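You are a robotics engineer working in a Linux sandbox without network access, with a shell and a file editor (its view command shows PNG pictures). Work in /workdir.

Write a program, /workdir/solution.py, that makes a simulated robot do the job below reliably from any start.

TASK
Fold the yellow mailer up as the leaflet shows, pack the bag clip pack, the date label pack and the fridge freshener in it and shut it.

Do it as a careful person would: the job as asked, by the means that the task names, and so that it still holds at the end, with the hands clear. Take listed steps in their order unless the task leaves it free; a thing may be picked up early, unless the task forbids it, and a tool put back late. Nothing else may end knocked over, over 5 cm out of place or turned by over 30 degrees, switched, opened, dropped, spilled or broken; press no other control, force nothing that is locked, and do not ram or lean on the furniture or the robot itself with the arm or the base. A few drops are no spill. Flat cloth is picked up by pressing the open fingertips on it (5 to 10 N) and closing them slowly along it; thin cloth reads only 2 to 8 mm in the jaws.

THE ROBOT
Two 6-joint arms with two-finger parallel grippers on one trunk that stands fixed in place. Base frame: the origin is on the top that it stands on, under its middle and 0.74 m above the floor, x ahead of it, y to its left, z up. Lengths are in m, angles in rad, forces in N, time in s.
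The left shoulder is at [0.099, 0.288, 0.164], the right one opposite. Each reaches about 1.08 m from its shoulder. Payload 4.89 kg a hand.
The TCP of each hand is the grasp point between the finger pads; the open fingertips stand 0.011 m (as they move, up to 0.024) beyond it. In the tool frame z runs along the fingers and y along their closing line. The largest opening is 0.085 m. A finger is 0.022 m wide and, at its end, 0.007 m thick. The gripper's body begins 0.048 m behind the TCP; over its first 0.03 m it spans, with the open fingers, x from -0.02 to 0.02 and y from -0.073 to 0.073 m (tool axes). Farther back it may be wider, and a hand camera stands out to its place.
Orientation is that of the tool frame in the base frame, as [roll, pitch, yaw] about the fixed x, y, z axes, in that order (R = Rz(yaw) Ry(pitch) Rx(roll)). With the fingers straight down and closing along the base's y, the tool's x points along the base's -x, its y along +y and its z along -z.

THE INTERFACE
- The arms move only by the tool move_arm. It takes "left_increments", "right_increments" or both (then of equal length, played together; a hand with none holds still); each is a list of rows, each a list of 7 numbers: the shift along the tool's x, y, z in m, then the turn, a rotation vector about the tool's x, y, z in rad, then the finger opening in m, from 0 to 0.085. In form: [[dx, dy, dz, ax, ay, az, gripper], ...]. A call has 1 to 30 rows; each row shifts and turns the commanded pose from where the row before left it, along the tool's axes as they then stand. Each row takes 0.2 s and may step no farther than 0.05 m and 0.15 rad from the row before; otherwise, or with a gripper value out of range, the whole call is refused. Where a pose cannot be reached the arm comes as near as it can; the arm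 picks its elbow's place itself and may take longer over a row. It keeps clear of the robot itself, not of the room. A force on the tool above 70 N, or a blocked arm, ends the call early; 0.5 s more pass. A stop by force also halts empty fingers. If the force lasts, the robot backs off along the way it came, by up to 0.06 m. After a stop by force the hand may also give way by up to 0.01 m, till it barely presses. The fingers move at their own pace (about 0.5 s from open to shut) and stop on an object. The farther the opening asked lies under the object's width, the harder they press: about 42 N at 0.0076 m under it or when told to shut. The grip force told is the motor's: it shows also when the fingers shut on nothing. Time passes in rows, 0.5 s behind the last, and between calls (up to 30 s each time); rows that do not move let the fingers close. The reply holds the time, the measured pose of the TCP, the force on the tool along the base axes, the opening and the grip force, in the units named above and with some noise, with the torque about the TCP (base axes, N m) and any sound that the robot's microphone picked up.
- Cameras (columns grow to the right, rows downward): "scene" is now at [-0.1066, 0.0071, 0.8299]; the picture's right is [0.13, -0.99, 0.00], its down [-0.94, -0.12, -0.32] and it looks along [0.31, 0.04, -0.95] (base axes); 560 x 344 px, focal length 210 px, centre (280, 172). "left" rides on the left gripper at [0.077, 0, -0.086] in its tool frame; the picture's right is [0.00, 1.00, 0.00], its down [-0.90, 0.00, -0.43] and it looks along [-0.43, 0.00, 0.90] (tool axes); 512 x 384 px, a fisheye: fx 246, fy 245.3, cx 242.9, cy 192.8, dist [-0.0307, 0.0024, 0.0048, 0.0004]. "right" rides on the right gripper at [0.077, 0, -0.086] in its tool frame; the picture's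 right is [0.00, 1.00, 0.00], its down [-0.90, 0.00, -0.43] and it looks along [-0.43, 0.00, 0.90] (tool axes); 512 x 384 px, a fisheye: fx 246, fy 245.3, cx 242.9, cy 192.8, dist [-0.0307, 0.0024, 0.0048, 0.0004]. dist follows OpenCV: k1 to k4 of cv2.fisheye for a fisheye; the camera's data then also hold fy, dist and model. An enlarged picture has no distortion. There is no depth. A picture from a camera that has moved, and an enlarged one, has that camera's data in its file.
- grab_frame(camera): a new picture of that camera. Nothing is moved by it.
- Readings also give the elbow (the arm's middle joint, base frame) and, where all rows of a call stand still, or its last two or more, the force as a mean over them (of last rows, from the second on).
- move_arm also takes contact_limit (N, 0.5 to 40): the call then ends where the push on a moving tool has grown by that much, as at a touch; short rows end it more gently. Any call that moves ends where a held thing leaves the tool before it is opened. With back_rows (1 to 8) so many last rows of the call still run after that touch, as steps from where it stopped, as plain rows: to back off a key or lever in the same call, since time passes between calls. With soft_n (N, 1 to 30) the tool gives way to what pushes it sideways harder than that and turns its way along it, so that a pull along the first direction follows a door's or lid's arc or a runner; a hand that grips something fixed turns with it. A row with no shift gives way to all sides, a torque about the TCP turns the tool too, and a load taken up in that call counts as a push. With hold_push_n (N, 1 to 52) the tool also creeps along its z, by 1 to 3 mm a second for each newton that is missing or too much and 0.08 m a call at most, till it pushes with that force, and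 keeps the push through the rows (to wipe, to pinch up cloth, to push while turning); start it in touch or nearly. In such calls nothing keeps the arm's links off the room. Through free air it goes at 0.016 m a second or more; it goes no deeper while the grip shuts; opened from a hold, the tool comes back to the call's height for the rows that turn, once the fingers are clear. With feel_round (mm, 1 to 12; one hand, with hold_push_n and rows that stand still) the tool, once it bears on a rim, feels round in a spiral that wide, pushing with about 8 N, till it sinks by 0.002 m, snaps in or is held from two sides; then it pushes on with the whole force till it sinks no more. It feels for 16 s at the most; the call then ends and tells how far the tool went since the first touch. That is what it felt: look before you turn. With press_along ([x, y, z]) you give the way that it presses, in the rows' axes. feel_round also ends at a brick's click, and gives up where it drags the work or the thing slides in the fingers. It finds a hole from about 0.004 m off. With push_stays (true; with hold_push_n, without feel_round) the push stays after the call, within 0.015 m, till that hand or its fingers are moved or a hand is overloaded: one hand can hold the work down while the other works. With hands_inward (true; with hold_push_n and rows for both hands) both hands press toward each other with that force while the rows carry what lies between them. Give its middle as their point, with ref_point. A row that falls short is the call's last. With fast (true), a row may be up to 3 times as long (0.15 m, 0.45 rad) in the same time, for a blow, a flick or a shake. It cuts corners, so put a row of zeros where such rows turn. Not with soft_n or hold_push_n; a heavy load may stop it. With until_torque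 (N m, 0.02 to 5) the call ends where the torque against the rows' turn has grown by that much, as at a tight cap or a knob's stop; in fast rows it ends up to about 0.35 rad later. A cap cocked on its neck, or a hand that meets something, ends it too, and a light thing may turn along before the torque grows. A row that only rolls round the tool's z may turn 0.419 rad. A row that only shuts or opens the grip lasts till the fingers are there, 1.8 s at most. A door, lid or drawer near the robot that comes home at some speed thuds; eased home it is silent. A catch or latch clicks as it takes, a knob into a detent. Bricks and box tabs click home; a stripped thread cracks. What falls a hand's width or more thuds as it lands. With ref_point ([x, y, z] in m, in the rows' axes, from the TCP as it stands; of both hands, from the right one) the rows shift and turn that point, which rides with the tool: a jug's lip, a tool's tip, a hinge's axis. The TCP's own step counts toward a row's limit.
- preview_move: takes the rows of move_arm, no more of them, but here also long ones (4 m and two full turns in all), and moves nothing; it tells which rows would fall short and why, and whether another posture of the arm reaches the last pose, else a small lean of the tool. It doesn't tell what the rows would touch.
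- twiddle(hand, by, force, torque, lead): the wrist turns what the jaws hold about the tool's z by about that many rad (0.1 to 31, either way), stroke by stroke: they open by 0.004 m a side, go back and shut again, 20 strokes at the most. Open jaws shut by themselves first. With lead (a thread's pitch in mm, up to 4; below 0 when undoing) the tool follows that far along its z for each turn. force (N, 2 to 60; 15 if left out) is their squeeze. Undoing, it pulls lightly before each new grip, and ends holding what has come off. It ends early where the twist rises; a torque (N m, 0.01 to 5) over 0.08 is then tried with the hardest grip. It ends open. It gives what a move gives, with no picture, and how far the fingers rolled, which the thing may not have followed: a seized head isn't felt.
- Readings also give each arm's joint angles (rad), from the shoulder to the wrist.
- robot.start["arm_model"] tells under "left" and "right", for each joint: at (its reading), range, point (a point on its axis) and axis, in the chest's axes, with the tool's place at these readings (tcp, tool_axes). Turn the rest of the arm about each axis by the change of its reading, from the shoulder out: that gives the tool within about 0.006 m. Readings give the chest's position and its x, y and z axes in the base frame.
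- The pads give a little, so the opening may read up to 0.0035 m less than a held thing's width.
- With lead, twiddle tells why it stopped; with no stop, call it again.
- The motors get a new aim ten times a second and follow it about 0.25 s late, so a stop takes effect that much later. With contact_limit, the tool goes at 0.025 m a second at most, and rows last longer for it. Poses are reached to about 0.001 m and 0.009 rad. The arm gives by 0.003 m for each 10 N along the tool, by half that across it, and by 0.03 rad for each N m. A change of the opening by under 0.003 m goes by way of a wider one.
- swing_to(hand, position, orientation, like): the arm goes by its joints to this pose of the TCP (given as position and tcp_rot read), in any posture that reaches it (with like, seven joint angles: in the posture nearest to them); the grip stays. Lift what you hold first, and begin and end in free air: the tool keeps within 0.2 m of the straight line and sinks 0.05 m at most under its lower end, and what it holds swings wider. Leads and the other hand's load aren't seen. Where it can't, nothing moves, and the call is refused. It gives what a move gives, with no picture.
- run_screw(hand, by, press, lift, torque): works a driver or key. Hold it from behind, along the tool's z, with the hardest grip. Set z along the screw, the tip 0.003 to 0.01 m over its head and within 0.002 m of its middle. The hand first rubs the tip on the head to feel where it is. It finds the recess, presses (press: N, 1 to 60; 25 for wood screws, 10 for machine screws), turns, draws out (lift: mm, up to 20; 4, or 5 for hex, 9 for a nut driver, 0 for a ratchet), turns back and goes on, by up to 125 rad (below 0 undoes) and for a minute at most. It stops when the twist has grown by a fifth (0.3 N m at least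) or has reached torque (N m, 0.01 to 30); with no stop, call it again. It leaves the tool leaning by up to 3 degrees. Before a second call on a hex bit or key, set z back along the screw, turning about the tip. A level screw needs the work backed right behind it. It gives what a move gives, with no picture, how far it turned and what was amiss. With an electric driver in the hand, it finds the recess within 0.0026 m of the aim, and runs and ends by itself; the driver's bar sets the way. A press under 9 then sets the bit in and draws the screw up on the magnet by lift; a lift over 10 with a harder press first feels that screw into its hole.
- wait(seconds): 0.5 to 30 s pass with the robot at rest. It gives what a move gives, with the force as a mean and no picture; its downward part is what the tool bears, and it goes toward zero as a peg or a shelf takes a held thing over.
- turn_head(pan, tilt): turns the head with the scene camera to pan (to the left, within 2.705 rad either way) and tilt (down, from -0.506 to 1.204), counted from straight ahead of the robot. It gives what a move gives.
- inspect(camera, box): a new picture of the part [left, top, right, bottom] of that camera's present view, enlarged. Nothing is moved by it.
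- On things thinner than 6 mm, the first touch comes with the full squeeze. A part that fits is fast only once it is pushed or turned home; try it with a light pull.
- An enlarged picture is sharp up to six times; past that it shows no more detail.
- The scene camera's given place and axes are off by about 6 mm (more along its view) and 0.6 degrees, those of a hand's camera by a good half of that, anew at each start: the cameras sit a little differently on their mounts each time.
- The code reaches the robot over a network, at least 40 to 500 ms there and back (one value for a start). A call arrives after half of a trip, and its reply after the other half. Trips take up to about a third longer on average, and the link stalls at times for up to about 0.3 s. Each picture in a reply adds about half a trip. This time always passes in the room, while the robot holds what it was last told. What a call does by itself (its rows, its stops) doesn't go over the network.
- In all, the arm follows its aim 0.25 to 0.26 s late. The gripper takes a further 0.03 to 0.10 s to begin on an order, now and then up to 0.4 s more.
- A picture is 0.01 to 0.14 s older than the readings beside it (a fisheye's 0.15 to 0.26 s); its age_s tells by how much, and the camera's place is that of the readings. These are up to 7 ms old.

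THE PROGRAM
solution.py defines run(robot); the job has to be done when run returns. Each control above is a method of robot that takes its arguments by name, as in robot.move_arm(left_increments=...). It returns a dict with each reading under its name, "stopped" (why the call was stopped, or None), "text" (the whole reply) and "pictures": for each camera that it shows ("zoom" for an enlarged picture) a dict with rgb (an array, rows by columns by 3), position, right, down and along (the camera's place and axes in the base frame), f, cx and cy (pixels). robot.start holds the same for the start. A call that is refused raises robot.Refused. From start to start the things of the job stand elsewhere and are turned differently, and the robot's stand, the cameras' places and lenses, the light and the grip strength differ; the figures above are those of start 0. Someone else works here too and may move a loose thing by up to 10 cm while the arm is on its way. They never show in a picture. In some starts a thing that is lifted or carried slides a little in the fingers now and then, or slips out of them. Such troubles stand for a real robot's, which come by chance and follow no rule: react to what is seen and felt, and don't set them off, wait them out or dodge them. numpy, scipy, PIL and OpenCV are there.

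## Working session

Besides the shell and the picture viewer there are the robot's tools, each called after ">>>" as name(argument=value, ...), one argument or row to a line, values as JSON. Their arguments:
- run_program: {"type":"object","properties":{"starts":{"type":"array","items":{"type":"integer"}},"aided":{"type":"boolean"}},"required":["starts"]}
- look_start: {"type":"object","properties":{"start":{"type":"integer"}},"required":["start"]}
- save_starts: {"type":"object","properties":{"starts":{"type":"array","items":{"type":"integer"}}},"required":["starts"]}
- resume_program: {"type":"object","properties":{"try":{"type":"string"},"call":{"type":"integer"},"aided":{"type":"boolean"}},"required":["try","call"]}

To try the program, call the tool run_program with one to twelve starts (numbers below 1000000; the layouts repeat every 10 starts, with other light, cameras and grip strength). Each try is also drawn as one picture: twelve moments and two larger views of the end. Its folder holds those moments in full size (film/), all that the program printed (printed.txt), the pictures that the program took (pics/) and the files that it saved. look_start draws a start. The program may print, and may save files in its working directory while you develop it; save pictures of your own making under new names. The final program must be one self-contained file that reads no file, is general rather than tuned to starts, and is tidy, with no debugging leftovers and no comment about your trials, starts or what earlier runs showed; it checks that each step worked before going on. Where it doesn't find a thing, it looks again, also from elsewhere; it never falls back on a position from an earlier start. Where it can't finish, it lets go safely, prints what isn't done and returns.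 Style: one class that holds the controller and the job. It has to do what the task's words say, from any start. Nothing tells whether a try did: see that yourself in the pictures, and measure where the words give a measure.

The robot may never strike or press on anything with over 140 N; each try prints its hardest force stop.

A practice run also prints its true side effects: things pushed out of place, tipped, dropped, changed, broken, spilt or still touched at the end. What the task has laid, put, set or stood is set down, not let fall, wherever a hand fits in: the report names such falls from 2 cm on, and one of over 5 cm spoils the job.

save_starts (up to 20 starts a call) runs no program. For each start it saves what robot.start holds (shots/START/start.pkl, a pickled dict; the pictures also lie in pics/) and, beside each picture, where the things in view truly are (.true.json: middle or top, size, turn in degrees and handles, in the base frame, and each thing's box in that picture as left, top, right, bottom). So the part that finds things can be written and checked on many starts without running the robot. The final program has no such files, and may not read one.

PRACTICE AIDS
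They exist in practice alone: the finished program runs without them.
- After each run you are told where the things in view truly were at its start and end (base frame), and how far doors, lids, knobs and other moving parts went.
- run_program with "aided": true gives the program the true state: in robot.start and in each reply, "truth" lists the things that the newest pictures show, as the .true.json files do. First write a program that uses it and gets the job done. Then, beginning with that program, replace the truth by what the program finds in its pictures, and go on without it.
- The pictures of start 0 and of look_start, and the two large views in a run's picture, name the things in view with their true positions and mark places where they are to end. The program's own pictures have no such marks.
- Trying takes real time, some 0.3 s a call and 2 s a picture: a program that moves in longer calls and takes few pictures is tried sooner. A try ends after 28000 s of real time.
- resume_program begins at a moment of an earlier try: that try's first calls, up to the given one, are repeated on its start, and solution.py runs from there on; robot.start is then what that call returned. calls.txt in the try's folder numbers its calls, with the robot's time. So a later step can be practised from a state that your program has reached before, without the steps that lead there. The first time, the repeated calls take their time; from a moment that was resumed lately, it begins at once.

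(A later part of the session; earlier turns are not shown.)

```bash
cd /workdir && cat src/15_look.py && cat dev/dbg.py dev/t0.py dev/tr.py
```

```text
    # ---- Looking ----

    def view(self, camera, box=None):
        """A new picture, or an enlarged part of one, with the robot's own parts marked as hidden."""
        return self.view_of(camera, self.picture(camera, box))

    def view_of(self, camera, picture):
        parts = [(MAST[0], MAST[0] + (MAST[1] - MAST[0]) * [[1], [1], [0.7]], MAST[2])]
        for hand in HANDS:
            start, end, radius = (part[:12 if hand == camera else 13] for part in self.arm(hand))
            parts.append((start, end, radius * np.where(np.arange(len(radius)) < 8, 1.12, 1)))
        view = make_view(picture, tuple(map(np.concatenate, zip(*parts))))
        view.camera, view.given = camera, (view.position, view.axes)
        view.mount = self.measured(camera)[1] if camera in HANDS else np.eye(3)
        return self.corrected(view, self.mounts[camera])

    @staticmethod
    def corrected(view, error):
        """Put a picture's camera where it really sits on its mount."""
        view.position, view.axes = view.given[0] + view.mount @ error[:3], turn(view.mount @ error[3:], 1) @ view.given[1]
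        return view

    def close_up(self, points):
        """The scene camera's enlarged picture of these points."""
        pixels = projected(self.overview, points)
        size = np.array(self.overview.kinds.shape[::-1])
        low = np.clip(pixels.min(0) - 10, 0, size - 60)
        return self.view("scene", [int(edge) for edge in (*low, *np.clip(pixels.max(0) + 10, low + 60, size))])

    def look_around(self):
        self.overview = self.view("scene")
        tiles = [self.close_up(grid(self.table[:2], (y - 0.27, y + 0.27), [0])) for y in (-0.5, 0, 0.5)]
        return tiles + [self.view(hand) for hand in HANDS]

    def lookouts(self):
        """Pictures of the whole table, with the hands at one place after another."""
        yield self.look_around()
        for spots in (((0.30, 0.45), (0.30, -0.45)), ((0.32, 0.12), (0.25, -0.66)), ((0.25, 0.66), (0.32, -0.12)),
                      ((-0.05, 0.72), (-0.05, -0.72))):
            for hand, (x, y) in sorted(zip(HANDS, spots), key=lambda each: -abs(each[1][1])):
                self.travel(hand, (np.array([x, y, 0.40]), axes(-UP, unit((0.06 - x, np.sign(y) * 0.42 - y, 0))), 0.07))
            yield self.look_around()

    def survey(self):
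        """Find the table's edges, the blank, the leaflet and the packs."""
        farthest = max(self.robot.start[hand + "_position"][0] for hand in HANDS)
        self.read(self.robot.turn_head(pan=0.0, tilt=1.2))
        self.go_both({hand: [self.shifted(hand, (-0.04, 0, 0.40 - self.aim[hand][0][2]))] for hand in HANDS})
        views = []
        for number, more in enumerate(self.lookouts()):
            views += more
            self.find_table(views, farthest)
            if self.find_blank(views):
                self.find_leaflet(views)
                if self.room[:, 1].sum() > 0 and not self.mirrored:
                    self.mirrored, self.room = True, self.room * MIRROR
                    self.begin(self.robot.wait(seconds=0.5))
                    return self.survey()
                if number and self.spot_packs(views, list(PACKS)):
                    return self.locate()
        raise Failed("the mailer and the three packs were not all found")

    def find_table(self, views, farthest):
        xs, ys = np.arange(-0.6, 0.9, 0.01), np.arange(-1.2, 1.2, 0.01)
        kinds = np.array([kinds_at(view, grid(xs, ys, [0])) for view in views]).reshape(len(views), len(xs), len(ys))
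        top = np.isin(kinds, (TABLE, YELLOW)).sum(0) - 0.4 * np.isin(kinds, (GREY, WHITE)).sum(0)

        def extent(values, gains):
            middle = np.argmin(np.abs(values - 0.06))
            return values[middle - np.argmax(np.cumsum(gains[middle::-1]))], values[middle + np.argmax(np.cumsum(gains[middle:]))]

        near, far = extent(xs, top[:, np.abs(ys) < 0.45].sum(1))
        self.table = (near, far, *extent(ys, top[(near < xs) & (xs < far)].sum(0)))
        # A wall may stand right at the table's far edge, unless a hand has been beyond it.
        self.walls = (min(near, -0.3), far + (0.005 if farthest < far + 0.03 else 0.45))

    def table_spots(self, step):
        return grid(np.arange(*self.table[:2], step), np.arange(*self.table[2:], step), [0])

    def find_blank(self, views):
        spots = self.table_spots(0.02)
        kinds = np.array([kinds_at(view, spots) for view in views])
        spots = spots[(kinds == YELLOW).sum(0) > (kinds == TABLE).sum(0)]
        places = (spots[:, None] + grid([0], [0], np.arange(-180, 180, 8))).reshape(-1, 3)
        score, place = best_match(views, blank_template(), places, (0.02, 0.02, 8))
        if score > 0.5:
            self.place = place
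        return score > 0.5

    def find_leaflet(self, views):
        """The leaflet stands fixed on the table, in the arms' way; it is told from the blank by its drawings."""
        views = [copy.copy(view) for view in views]
        for view in views:
            blank = np.zeros(view.kinds.shape, np.uint8)
            for _, _, _, outline in PANELS.values():
                corners = projected(view, placed(np.insert(outline_points(outline, 0.03), 2, 0, axis=1), self.place))
                cv2.fillPoly(blank, [corners.astype(np.int32)], 1)
            view.kinds = np.where(cv2.dilate(blank, np.ones((15, 15))) & (view.kinds == YELLOW), TABLE, view.kinds)
        spots = self.table_spots(0.025)
        drawn = np.array([kinds_at(view, spots + 0.05 * UP) == YELLOW for view in views]).any(0)
        spots = spots[cKDTree(spots[drawn]).query(spots)[0] < 0.13]
        # It stands along one of the table's long edges and faces the other one.
        spots[:, 2] = np.where(spots[:, 0] < np.mean(self.table[:2]), 90, 270)
        places = (spots[:, None] + grid([0], [0], np.arange(-30, 31, 10))).reshape(-1, 3)
        score, place = best_match(views, leaflet_template(), places, (0.025, 0.025, 10))
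        face = leaflet_face(np.linspace(-0.215, 0.215, 12), np.linspace(0.005, 0.31, 8))
        self.room = placed(np.concatenate([face, face[::2] * (1, -0.25, 1) + (0, 0.195, 0)]), place) if score > 0.5 else np.zeros((0, 3))
        return score, place

    def spot_packs(self, views, names):
        """Search the whole table for these packs. Returns whether all of them were found."""
        spots = self.table_spots(0.012)
        if self.creases["front"] > 45:
            spots = spots[np.abs(placed(spots - self.place * (1, 1, 0), (0, 0, -self.place[2]))[:, :2] / (HALF_X, HALF_Y)).max(1) > 1]
        kinds = np.array([kinds_at(view, spots + 0.017 * UP) for view in views])
        for name in names:
            self.packs.pop(name, None)
            coloured = spots[(kinds == PACK_COLOURS[name]).any(0)]
            likely = spots[cKDTree(coloured).query(spots)[0] < 0.026] if len(coloured) else coloured
            places = (likely[:, None] + grid([0], [0], np.arange(0, 180, 15))).reshape(-1, 3)
            score, place = best_match(views, pack_template(name), places, (0.012, 0.012, 15))
            if score > 1.1:
                self.packs[name] = place
        return all(name in self.packs for name in names)

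    def find_packs(self):
        """Find anew every pack that is not in the mailer."""
        views = []
        for more in self.lookouts():
            views += more
            if self.spot_packs(views, [name for name in PACKS if name not in self.packed]):
                return
        raise Failed("a pack is lost")

    def look_at_pack(self, hand, name):
        """Take a close look at a pack from a hand above it. Returns whether it is there."""
        places = self.packs[name] + grid(*[np.arange(-4, 5) * 0.008] * 2, np.arange(-30, 31, 10))
        score, place = best_match([self.view(hand)], pack_template(name), places, (0.008, 0.008, 10))
        if score > 0.65:
            self.packs[name] = place
        return score > 0.65

    def doubts(self):
        """By how much each crease may have changed since it was last seen."""
        doubts = {name: 5.0 for name in FLAT}
        for side in (1, -1):
            chain = [("outer", side), ("top", side), ("inner", side)]
            if side in self.locked:
                doubts.update(dict.fromkeys(chain + [("front ear", side), ("back ear", side)], 0.3))
            elif abs(sum(self.creases[name] for name in chain)) < 4:
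                doubts.update(dict.fromkeys(chain, 0.5))
            elif self.creases["inner", side] < 48:
                doubts["top", side] = 1.0
        if self.creases["front"] < 4:
            doubts = dict.fromkeys(FLAT, 0.3)
        return {**doubts, **dict.fromkeys(self.loose, 20.0)}

    def fit(self, views, place, creases, panels, reaches):
        """Fit the mailer's place and creases, and the cameras' mounts, to the edges of these panels in the pictures."""
        count = 3 + len(FLAT)
        before = np.concatenate([place, list(creases.values()), *self.mounts.values()])
        doubt = np.concatenate([(0.02, 0.02, 10), list(self.doubts().values()), *self.mount_doubts.values()])
        now = before.copy()
        for reach in reaches:
            normal, aim = np.diag(doubt ** -2.0), (before - now) / doubt ** 2
            for view in views:
                own = count + 6 * list(self.mounts).index(view.camera) + np.arange(6)
                rows = edge_equations(self.corrected(view, now[own]), now[:3], dict(zip(FLAT, now[3:])), reach, panels)
                rows[:, count:-1] = rows[:, count:-1] @ np.kron(np.eye(2), view.mount)
                used = np.r_[:count, own]
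                normal[np.ix_(used, used)] += rows[:, :-1].T @ rows[:, :-1]
                aim[used] += rows[:, :-1].T @ rows[:, -1]
            now += np.linalg.solve(normal, aim)
        spread, creases = np.sqrt(np.diag(np.linalg.inv(normal))), dict(zip(FLAT, now[3:]))
        found = edges_found(views, now[:3], creases, 0.002, panels)
        return SimpleNamespace(place=now[:3], creases=creases, mounts=dict(zip(self.mounts, now[count:].reshape(-1, 6))),
                               spread=dict(zip(FLAT, spread[3:])), share=found.sum() / (len(found) + 15))

    def carried_by(self, names):
        return np.any([~CARRIES["floor"]] + [CARRIES[name] for name in names], axis=0)

    def fit_place(self, views):
        """Fit the panels that have not just been folded; if they are not where they were, search round about."""
        steady = ~self.carried_by(self.loose)
        found = self.fit(views, self.place, self.creases, steady, (0.014, 0.009, 0.006, 0.004, 0.003, 0.002))
        if found.share < 0.7:
            points = np.concatenate([PANEL_POINTS[name][::4] @ rotation.T + shift for (name, (rotation, shift)), used
                                     in zip(panel_frames((0, 0, 0), self.creases).items(), steady) if used])
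            most = 176 if self.creases["front"] < 4 else 48
            places = self.place + grid(*[np.arange(-9, 10) * 0.016] * 2, np.arange(-most, most + 1, 8))
            place = best_match(views, template((points, {YELLOW: 1, TABLE: -2, WHITE: -1})), places, (0.016, 0.016, 8))[1]
            other = self.fit(views, place, self.creases, steady, (0.014, 0.009, 0.006, 0.004, 0.003, 0.002))
            found = other if other.share > found.share + 0.03 else found
        return found

    def fit_mailer(self, views, trust):
        """Fit the mailer's place, try all angles for the creases that have just been folded, and fit everything.

        trust: how much it counts, for each degree, that a crease ends where folding usually leaves it.
        """
        found = self.fit_place(views)
        creases = dict(found.creases)
        for view in views:
            self.corrected(view, found.mounts[view.camera])
        for name in self.loose:
            panels = CARRIES[name] & ~self.carried_by([other for other in self.loose if other != name and carries(name, other)])
            angles = np.arange(-30, 130, 1.5 if name in ("back", "lid") else 2.5)
            scores = [(edges_found(views, found.place, shape, 0.003, panels) - 0.42).sum() - 0.5 * table_through(views, found.place, shape, panels)
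                      for shape in ({**creases, name: angle} for angle in angles)]
            creases[name] = angles[np.argmax(scores - trust * np.abs(angles - self.creases[name]))]
        return self.fit(views, found.place, creases, CARRIES["floor"], (0.008, 0.005, 0.003, 0.002, 0.002))

    def mailer_views(self):
        points = self.obstacles(lowest=-1, packs=False)[:len(FLAT_POINTS)]
        return [self.close_up(points)] + [self.view(hand) for hand in HANDS]

    def viewpoints(self, hand):
        """Poses from which a hand's camera looks at the mailer from the side, the nearest first."""
        scene, poses = (0.07, self.arm(OTHER[hand]), self.obstacles()), []
        for out in map(heading, range(0, 360, 45)):
            for height in (0.17, 0.24, 0.31):
                pose = self.at(0.06 * out + height * UP, leaning(out, 20, out), 0.07)
                if (self.clearances(hand, joints_for(hand, *pose[:2]), *scene) > (0.01, 0.01, 0.015, 0.03, 0.03, 0)).all():
                    poses.append(pose)
                    break
        here = joints_for(hand, *self.aim[hand])
        return sorted(poses, key=lambda pose: joint_distance(here, joints_for(hand, *pose[:2])))

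    def locate(self, trust=0.07):
        """Find the mailer and the angles of its creases. Where the pictures leave doubt, look from other sides too."""
        views = self.mailer_views()
        free = [hand for hand in HANDS if self.force(hand)[2] < 5 and self.carried != hand]
        others = ((hand, pose) for hand in free for pose in self.viewpoints(hand)[:3])
        while True:
            found = self.fit_mailer(views, trust)
            in_sight = [name for name in self.loose if name != "flap" or lid_rise(found.creases) > 11]
            if found.share > 0.52 and all(found.spread[name] < 1.9 for name in in_sight):
                break
            hand, pose = next(others, (None, None))
            if hand is None:
                if found.share < 0.42 and self.creases["back"] > 40:
                    self.loose = tuple(name for name in FLAT if name in self.loose or carries("back", name) and self.doubts()[name] > 1)
                self.expect(found.share > 0.42, "the mailer is not seen well enough")
                break
            self.travel(hand, pose)
            views = views + [self.view(hand)]
        self.place, self.creases, self.loose = found.place, found.creases, ()

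    def confirm(self):
        """With the hands about to touch it, make sure that nobody has moved the mailer."""
        found = self.fit_place(self.mailer_views())
        off = np.abs(found.place - self.place) / ((0.004, 0.004, 2) if self.calibrated else (0.012, 0.012, 4))
        self.expect(found.share < 0.45 or off.max() < 1, "the mailer has been moved")

    def calibrate(self):
        """Look at the flat blank from several sides, to learn how the cameras really sit on their mounts."""
        views = []
        for hand in HANDS:
            self.make_way(hand)
            poses = self.viewpoints(hand)
            chosen = poses[:1]
            for _ in range(2):
                chosen.append(max(poses, key=lambda pose: min(np.linalg.norm(pose[1] - other[1]) for other in chosen)))
            for pose in sorted(chosen, key=lambda pose: joints_for(hand, *pose[:2])[5]):
                self.travel(hand, pose)
                views.append(self.view(hand))
            self.travel(hand, self.rest_poses(hand)[0])
        views.append(self.close_up(placed(FLAT_POINTS, self.place)))
        found = self.fit(views, self.place, self.creases, CARRIES["floor"], (0.014, 0.009, 0.006, 0.004, 0.003, 0.002, 0.002))
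        self.expect(min(edges_found([view], found.place, FLAT, 0.002, CARRIES["floor"]).mean() for view in views) > 0.6,
                    "the pictures of the blank do not agree")
        self.place, self.mounts, self.calibrated = found.place, found.mounts, True
        self.mount_doubts = {camera: np.repeat([0.0006, 0.06], 3) for camera in self.mounts}


import os, pickle, copy, sys, time
np.set_printoptions(precision=4, suppress=True, linewidth=200)
LOG = open('log.txt', 'w'); STATES = open('state.pkl', 'wb')
def log(*a): print(*a, file=LOG, flush=True)
START = int(os.path.basename(os.getcwd()).split('start')[-1].split('_')[0]) if 'start' in os.getcwd() else int(os.environ.get('START', 5))
TABLES = {0:(-.33,.39,-.62,.72),1:(-.38,.34,-.58,.77),2:(-.33,.39,-.63,.72),3:(-.33,.39,-.63,.72),4:(-.33,.39,-.63,.72),9:(-.38,.34,-.67,.68),
          5:(-.10,.61,-.72,.62),6:(-.10,.62,-.82,.53),7:(-.14,.58,-.87,.48),8:(-.10,.62,-.82,.53)}
LEAF={0:(-.06,.443,81),1:(-.073,.51,78),2:(-.072,.425,80.5),3:(-.055,.43,84),4:(-.075,.48,79.5),9:(-.068,.40,84),5:(.334,-.43,259),6:(.373,-.478,258),7:(.253,-.595,256),8:(.35,-.548,259.5)}
def crease_key(n):
    w = n.split()[2:]
    s = {'right': 1, 'left': -1}.get(w[0])
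    if s is None: return {'front wall': 'front', 'back wall': 'back', 'lid': 'lid', 'tuck flap': 'flap'}.get(' '.join(w))
    return ({'outer wall': 'outer', 'wall top': 'top', 'inner wall': 'inner', 'front ear': 'front ear', 'back ear': 'back ear', 'lid wing': 'wing'}[' '.join(w[1:])], s)
def short(k): return k if isinstance(k, str) else ('R' if k[1] > 0 else 'L') + ''.join(x[0] for x in k[0].split()) + ('' if ' ' in k[0] else k[0][1:3])
class Spy:
    def __init__(s, r): s.r = r; s.last = {}
    def __getattr__(s, n):
        f = getattr(s.r, n)
        if n not in ('grab_frame', 'inspect'): return f
        def g(**k): s.last = f(**k); return s.last
        return g
class Dev(MailerJob):
    KEEP = 'aim opening place creases packs room table'.split()
    verbose = True
    def __init__(s, robot):
        super().__init__(Spy(robot)); s.S = {}; s.n = 0
    def truth_room(s):
        sys.path.insert(0, '/workdir/dev'); from room import room_points
        s.table = TABLES[START % 10]; s.walls = (min(s.table[0], -.3), s.table[1] + (.005 if s.table[1] > .5 else .45))
        face = leaflet_face(np.linspace(-0.215, 0.215, 12), np.linspace(0.005, 0.31, 8))
        s.room = placed(np.concatenate([face, face[::2] * (1, -0.25, 1) + (0, 0.195, 0)]), LEAF[START % 10])
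    def resume(s, run):
        S = {}; f = open('/workdir/runs/%s/state.pkl' % run, 'rb')
        try:
            while True: k, v = pickle.load(f); S[k] = v
        except EOFError: pass
        k = min(S, key=lambda t: abs(t - s.reply['clock']))
        log('resumed', k, s.reply['clock']); s.__dict__.update(S[k]); s.read(s.robot.start); s.overview = s.view('scene')
    def save(s):
        pickle.dump((s.reply['clock'], s.state()), STATES); STATES.flush()
    def mark(s, name):
        s.save(); log('#### MARK', name, 'clock', s.reply['clock'])
    def loc(s, p): return turn(UP, -s.place[2]) @ (p - (s.place[0], s.place[1], 0))
    def move(s, paths, step=0.045, goes_on=3, **o):
        if goes_on < 3: log('   (going on)')
        r = super().move(paths, step, goes_on, **o)
        import traceback; caller = [f.name for f in traceback.extract_stack()[::-1] if f.name not in ('move', 'go', 'go_both', 'follow')][0]
        if s.verbose or r:
            for h, poses in paths.items():
                p, R = s.measured(h); M = turn(UP, -s.place[2])
                snd = [l for l in s.reply['text'].split('\n') if not l.startswith(('left', 'right', 'clock', 'chest', 'head', 'truth', 'stops so far', 'stopped'))]
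                log('%.1f' % s.reply['clock'], caller, h[0], np.round(s.loc(p) * 1000).astype(int), 'e', np.round(M @ (p - poses[-1][0]) * 1000, 1), 'F', np.round(M @ s.force(h)).astype(int),
                    'w%.1f' % (s.reply[h + '_gripper_width'] * 1000) + ('/%.0fN' % s.reply[s.real(h) + '_grip_force'] if 1.5 < s.reply[s.real(h) + '_grip_force'] and s.reply[h + '_gripper_width'] > .0008 else ''), ('H%s' % np.round(M @ s.force(OTHER[h])).astype(int) if len(paths) == 1 and np.linalg.norm(s.force(OTHER[h])) > 2 else ''), (str(r)[15:300 if s.n < 1 else 60] if r else ''), *[x[:120] for x in snd], *([s.reply['text'].split('out of reach')[1][:220]] if r == 'out of reach' else []))
        s.n += bool(r); s.save()
        return r
    def parking(s, name, free):
        r = super().parking(name, free); log('PARK', name, r); return r
    def drag_pack(s, name, free):
        a = s.packs[name].copy(); super().drag_pack(name, free); log('PARK drag', name, a, s.packs.get(name))
    def stroke(s, route):
        r = super().stroke(route); log('STROKE', s.place, len(r['left']), len(route), [(np.round(s.loc(p[0][0]) * 1000), p[0][1][0, 2].round(1)) for p in r.values()]); return r
    def plan(s, hand, pose):
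        try: return super().plan(hand, pose)
        except Failed:
            scene = (max(pose[2], s.opening[hand]), s.arm(OTHER[hand]), s.obstacles())
            pickle.dump((hand, pose, s.state(), {k: v for k, v in s.reply.items() if k[:4] in ('left', 'righ')}), open('noway%d.pkl' % len(s.dead_ends), 'wb'))
            for p in (s.aim[hand], pose):
                q = joints_for(hand, *p[:2]); log('  NOWAY', hand, p[0].round(3), p[1][:, 2].round(2), 'q', None if q is None else q.round(2), (s.clearances(hand, q, *scene) * 1000).round(), 'other', s.aim[OTHER[hand]][0].round(2))
            raise
    frozen = False
    def take_aim(s, h):
        if not s.frozen: super().take_aim(h)
    def note(s, *a):
        import traceback; log('  note', *a, [f.name for f in traceback.extract_tb(a[-1].__traceback__)][1:] if isinstance(a[-1], Exception) else '')
    def truth(s, *cams):
        T = {}
        for c in cams:
            for t in map(s.mirror_truth, s.robot.grab_frame(camera=s.real(c)).get('truth', [])): T[t['name']] = t
        return T
    def show(s, T, tag):
        o = []
        for n, t in T.items():
            if 'now' in t and abs(t['now']) > 1.4: o.append('%s=%.0f' % (short(crease_key(n)), t['now']))
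            elif n == 'yellow mailer': o.insert(0, 'M%s/%s/t%s' % (np.round(s.loc(np.array(t['centre'])) * 1000), t['yaw'], t['tilt']))
        log('  TRUTH', tag, *o)
    def check(s, tag, *cams):
        if CHECKS and 'truth' in s.robot.start: s.show(s.truth(*(cams or ('left', 'right'))), tag)
    T = {}; shots = []; count = 0
    def mirror_truth(s, t):
        if not s.mirrored: return t
        t = dict(t); t['name'] = t['name'].replace('left', '@').replace('right', 'left').replace('@', 'right')
        if 'centre' in t: t['centre'] = t['centre'] * MIRROR
        if 'yaw' in t: t['yaw'] = round((-t['yaw']) % 360 - 180, 1)
        return t
    def picture(s, camera, box):
        pic = super().picture(camera, box)
        for t in map(s.mirror_truth, s.robot.last.get('truth', [])): Dev.T[t['name']] = t
        Dev.shots.append((camera, {**pic, 'rgb': cv2.imencode('.png', pic['rgb'])[1]}, {k: v for k, v in s.reply.items() if k[:4] in ('left', 'righ')}, dict(s.opening), box))
        return pic
    def state(s): return copy.deepcopy({k: v for k, v in s.__dict__.items() if k not in ('robot', 'reply', 'S', 'n', 'random', 'overview', 'verbose', 'look_around')})
    def record(s, kind, f, *a):
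        outer = (Dev.T, Dev.shots); Dev.T, Dev.shots = {}, []; before = s.state(); Dev.count += 1; number = Dev.count; t = time.process_time()
        try: return f(*a)
        finally:
            os.makedirs('looks', exist_ok=True)
            pickle.dump(dict(kind=kind, args=a, before=before, after=s.state(), shots=Dev.shots, truth=Dev.T, clock=s.reply['clock']), open('looks/%03d_%s.pkl' % (number, kind), 'wb'))
            s.report(kind, number, a, before, time.process_time() - t)
    def true_place(s, T):
        m = T['yellow mailer']; yaw = m['yaw']
        return np.array([m['centre'][0], m['centre'][1], s.place[2] + (yaw - s.place[2] + 180) % 360 - 180])
    def report(s, kind, number, a, before, cpu):
        T = Dev.T; o = []
        if kind in ('locate', 'calibrate', 'confirm') and 'yellow mailer' in T:
            e = (s.place - s.true_place(T)) * (1000, 1000, 1); o.append('err %s' % e.round(1))
            bad = {crease_key(n): t['now'] for n, t in T.items() if 'now' in t and abs(t['now'] - s.creases[crease_key(n)]) > 2.5}
            o += ['%s%+.0f' % (short(k), s.creases[k] - v) for k, v in bad.items()]
            if GUARD and kind == 'locate':
                if np.abs(e / ((3.5, 3.5, 2) if s.calibrated else (10, 10, 3))).max() > 1: s.place = s.true_place(T); o.append('OVERRIDE place')
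                for k, v in bad.items():
                    if abs(v - s.creases[k]) > 6: s.creases[k] = v; o.append('OVERRIDE ' + short(k))
        if kind in ('survey', 'find_packs', 'look_at_pack'):
            for n in PACKS if kind != 'look_at_pack' else a[1:]:
                if n in T and n in s.packs: e = s.packs[n] - (*T[n]['centre'][:2], T[n]['yaw']); o.append('%s %s' % (n[:3], np.round([e[0] * 1000, e[1] * 1000, (e[2] + 90) % 180 - 90], 1)))
                elif n not in s.packed: o.append(n[:3] + (' ?' if n in s.packs else ' NOT FOUND'))
        if kind == 'survey': o += [np.round(s.table, 2), np.round(s.walls, 2), s.room[:1]]
        if kind == 'calibrate': o += [(c, np.round(m * (1000, 1000, 1000, 1, 1, 1), 1)) for c, m in s.mounts.items()]
        log('  LOOK', number, kind, 'clock', s.reply['clock'], 'pics', len(Dev.shots), 'cpu %.0f' % cpu, *s.last, *o); s.last = ()
        if kind == 'locate':
            if T: s.show(T, 'locate')
            else: log('  SEEN', s.place, *['%s=%.0f' % (short(k), v) for k, v in s.creases.items() if abs(v) > 1.4])
        s.save()
    last = ()
    def fit(s, *a):
        r = super().fit(*a); s.last = ['share %.2f' % r.share] + ['%s~%.1f' % (short(k), r.spread[k]) for k in s.loose]; return r
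    def locate(s, trust=0.07): return s.record('locate', super().locate, trust)
    def confirm(s): return s.record('confirm', super().confirm)
    def calibrate(s): return s.record('calibrate', super().calibrate)
    def find_packs(s): return s.record('find_packs', super().find_packs)
    def look_at_pack(s, *a): return s.record('look_at_pack', super().look_at_pack, *a)
    def spot_packs(s, views, names):
        r = super().spot_packs(views, names)
        log('  spot', len(views), [(n[:3], s.packs[n].round(3), match(views, pack_template(n), s.packs[n][None])[0].round(1)) for n in names if n in s.packs]); return r
    def find_leaflet(s, views):
        r = super().find_leaflet(views); log('  leaflet', r); return r
    def find_table(s, views, far):
        pickle.dump(dict(shots=Dev.shots, truth=Dev.T, far=far), open('survey.pkl', 'wb')); return super().find_table(views, far)
    stage = 0
    def persist(s, stage, *a):
        Dev.called = getattr(Dev, 'called', -1) + 1
        if Dev.called < s.stage: return
        if Dev.called > UNTIL: raise SystemExit
        s.stage = Dev.called; s.mark('%d %s %s' % (Dev.called, stage.__name__, a))
        return super().persist(stage, *a)
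    def seed(s):
        s.truth_room()
        d = pickle.load(open('/workdir/dev/layouts.pkl', 'rb'))[START % 10]
        s.place = np.array(d['yellow mailer']); s.packs = {n: np.array(d.get(n, (.195, .426, 0))) for n in PACKS}
        if s.room[:, 1].sum() > 0:
            s.mirrored = True; s.room = s.room * MIRROR; s.table = (*s.table[:2], -s.table[3], -s.table[2]); s.begin(s.robot.now)
            s.place = s.place * (1, -1, -1) - (0, 0, 180); s.packs = {n: p * (1, -1, -1) for n, p in s.packs.items()}


def run(robot):
    j = Dev(robot)
    try: main(j)
    except SystemExit: log('STOPPED AS ASKED')
    except Exception as e:
        import traceback; log('FAIL', repr(e), [(f.name, f.lineno) for f in traceback.extract_tb(e.__traceback__)][1:]); print('FAIL', repr(e))


GUARD, CHECKS, UNTIL = False, True, 99
def main(j):
    j.run(); log("END", j.reply["clock"])


GUARD, CHECKS, UNTIL = False, True, 99
def main(j):
    j.resume('066_start%d' % START); j.run(); log('END', j.reply['clock'])
```

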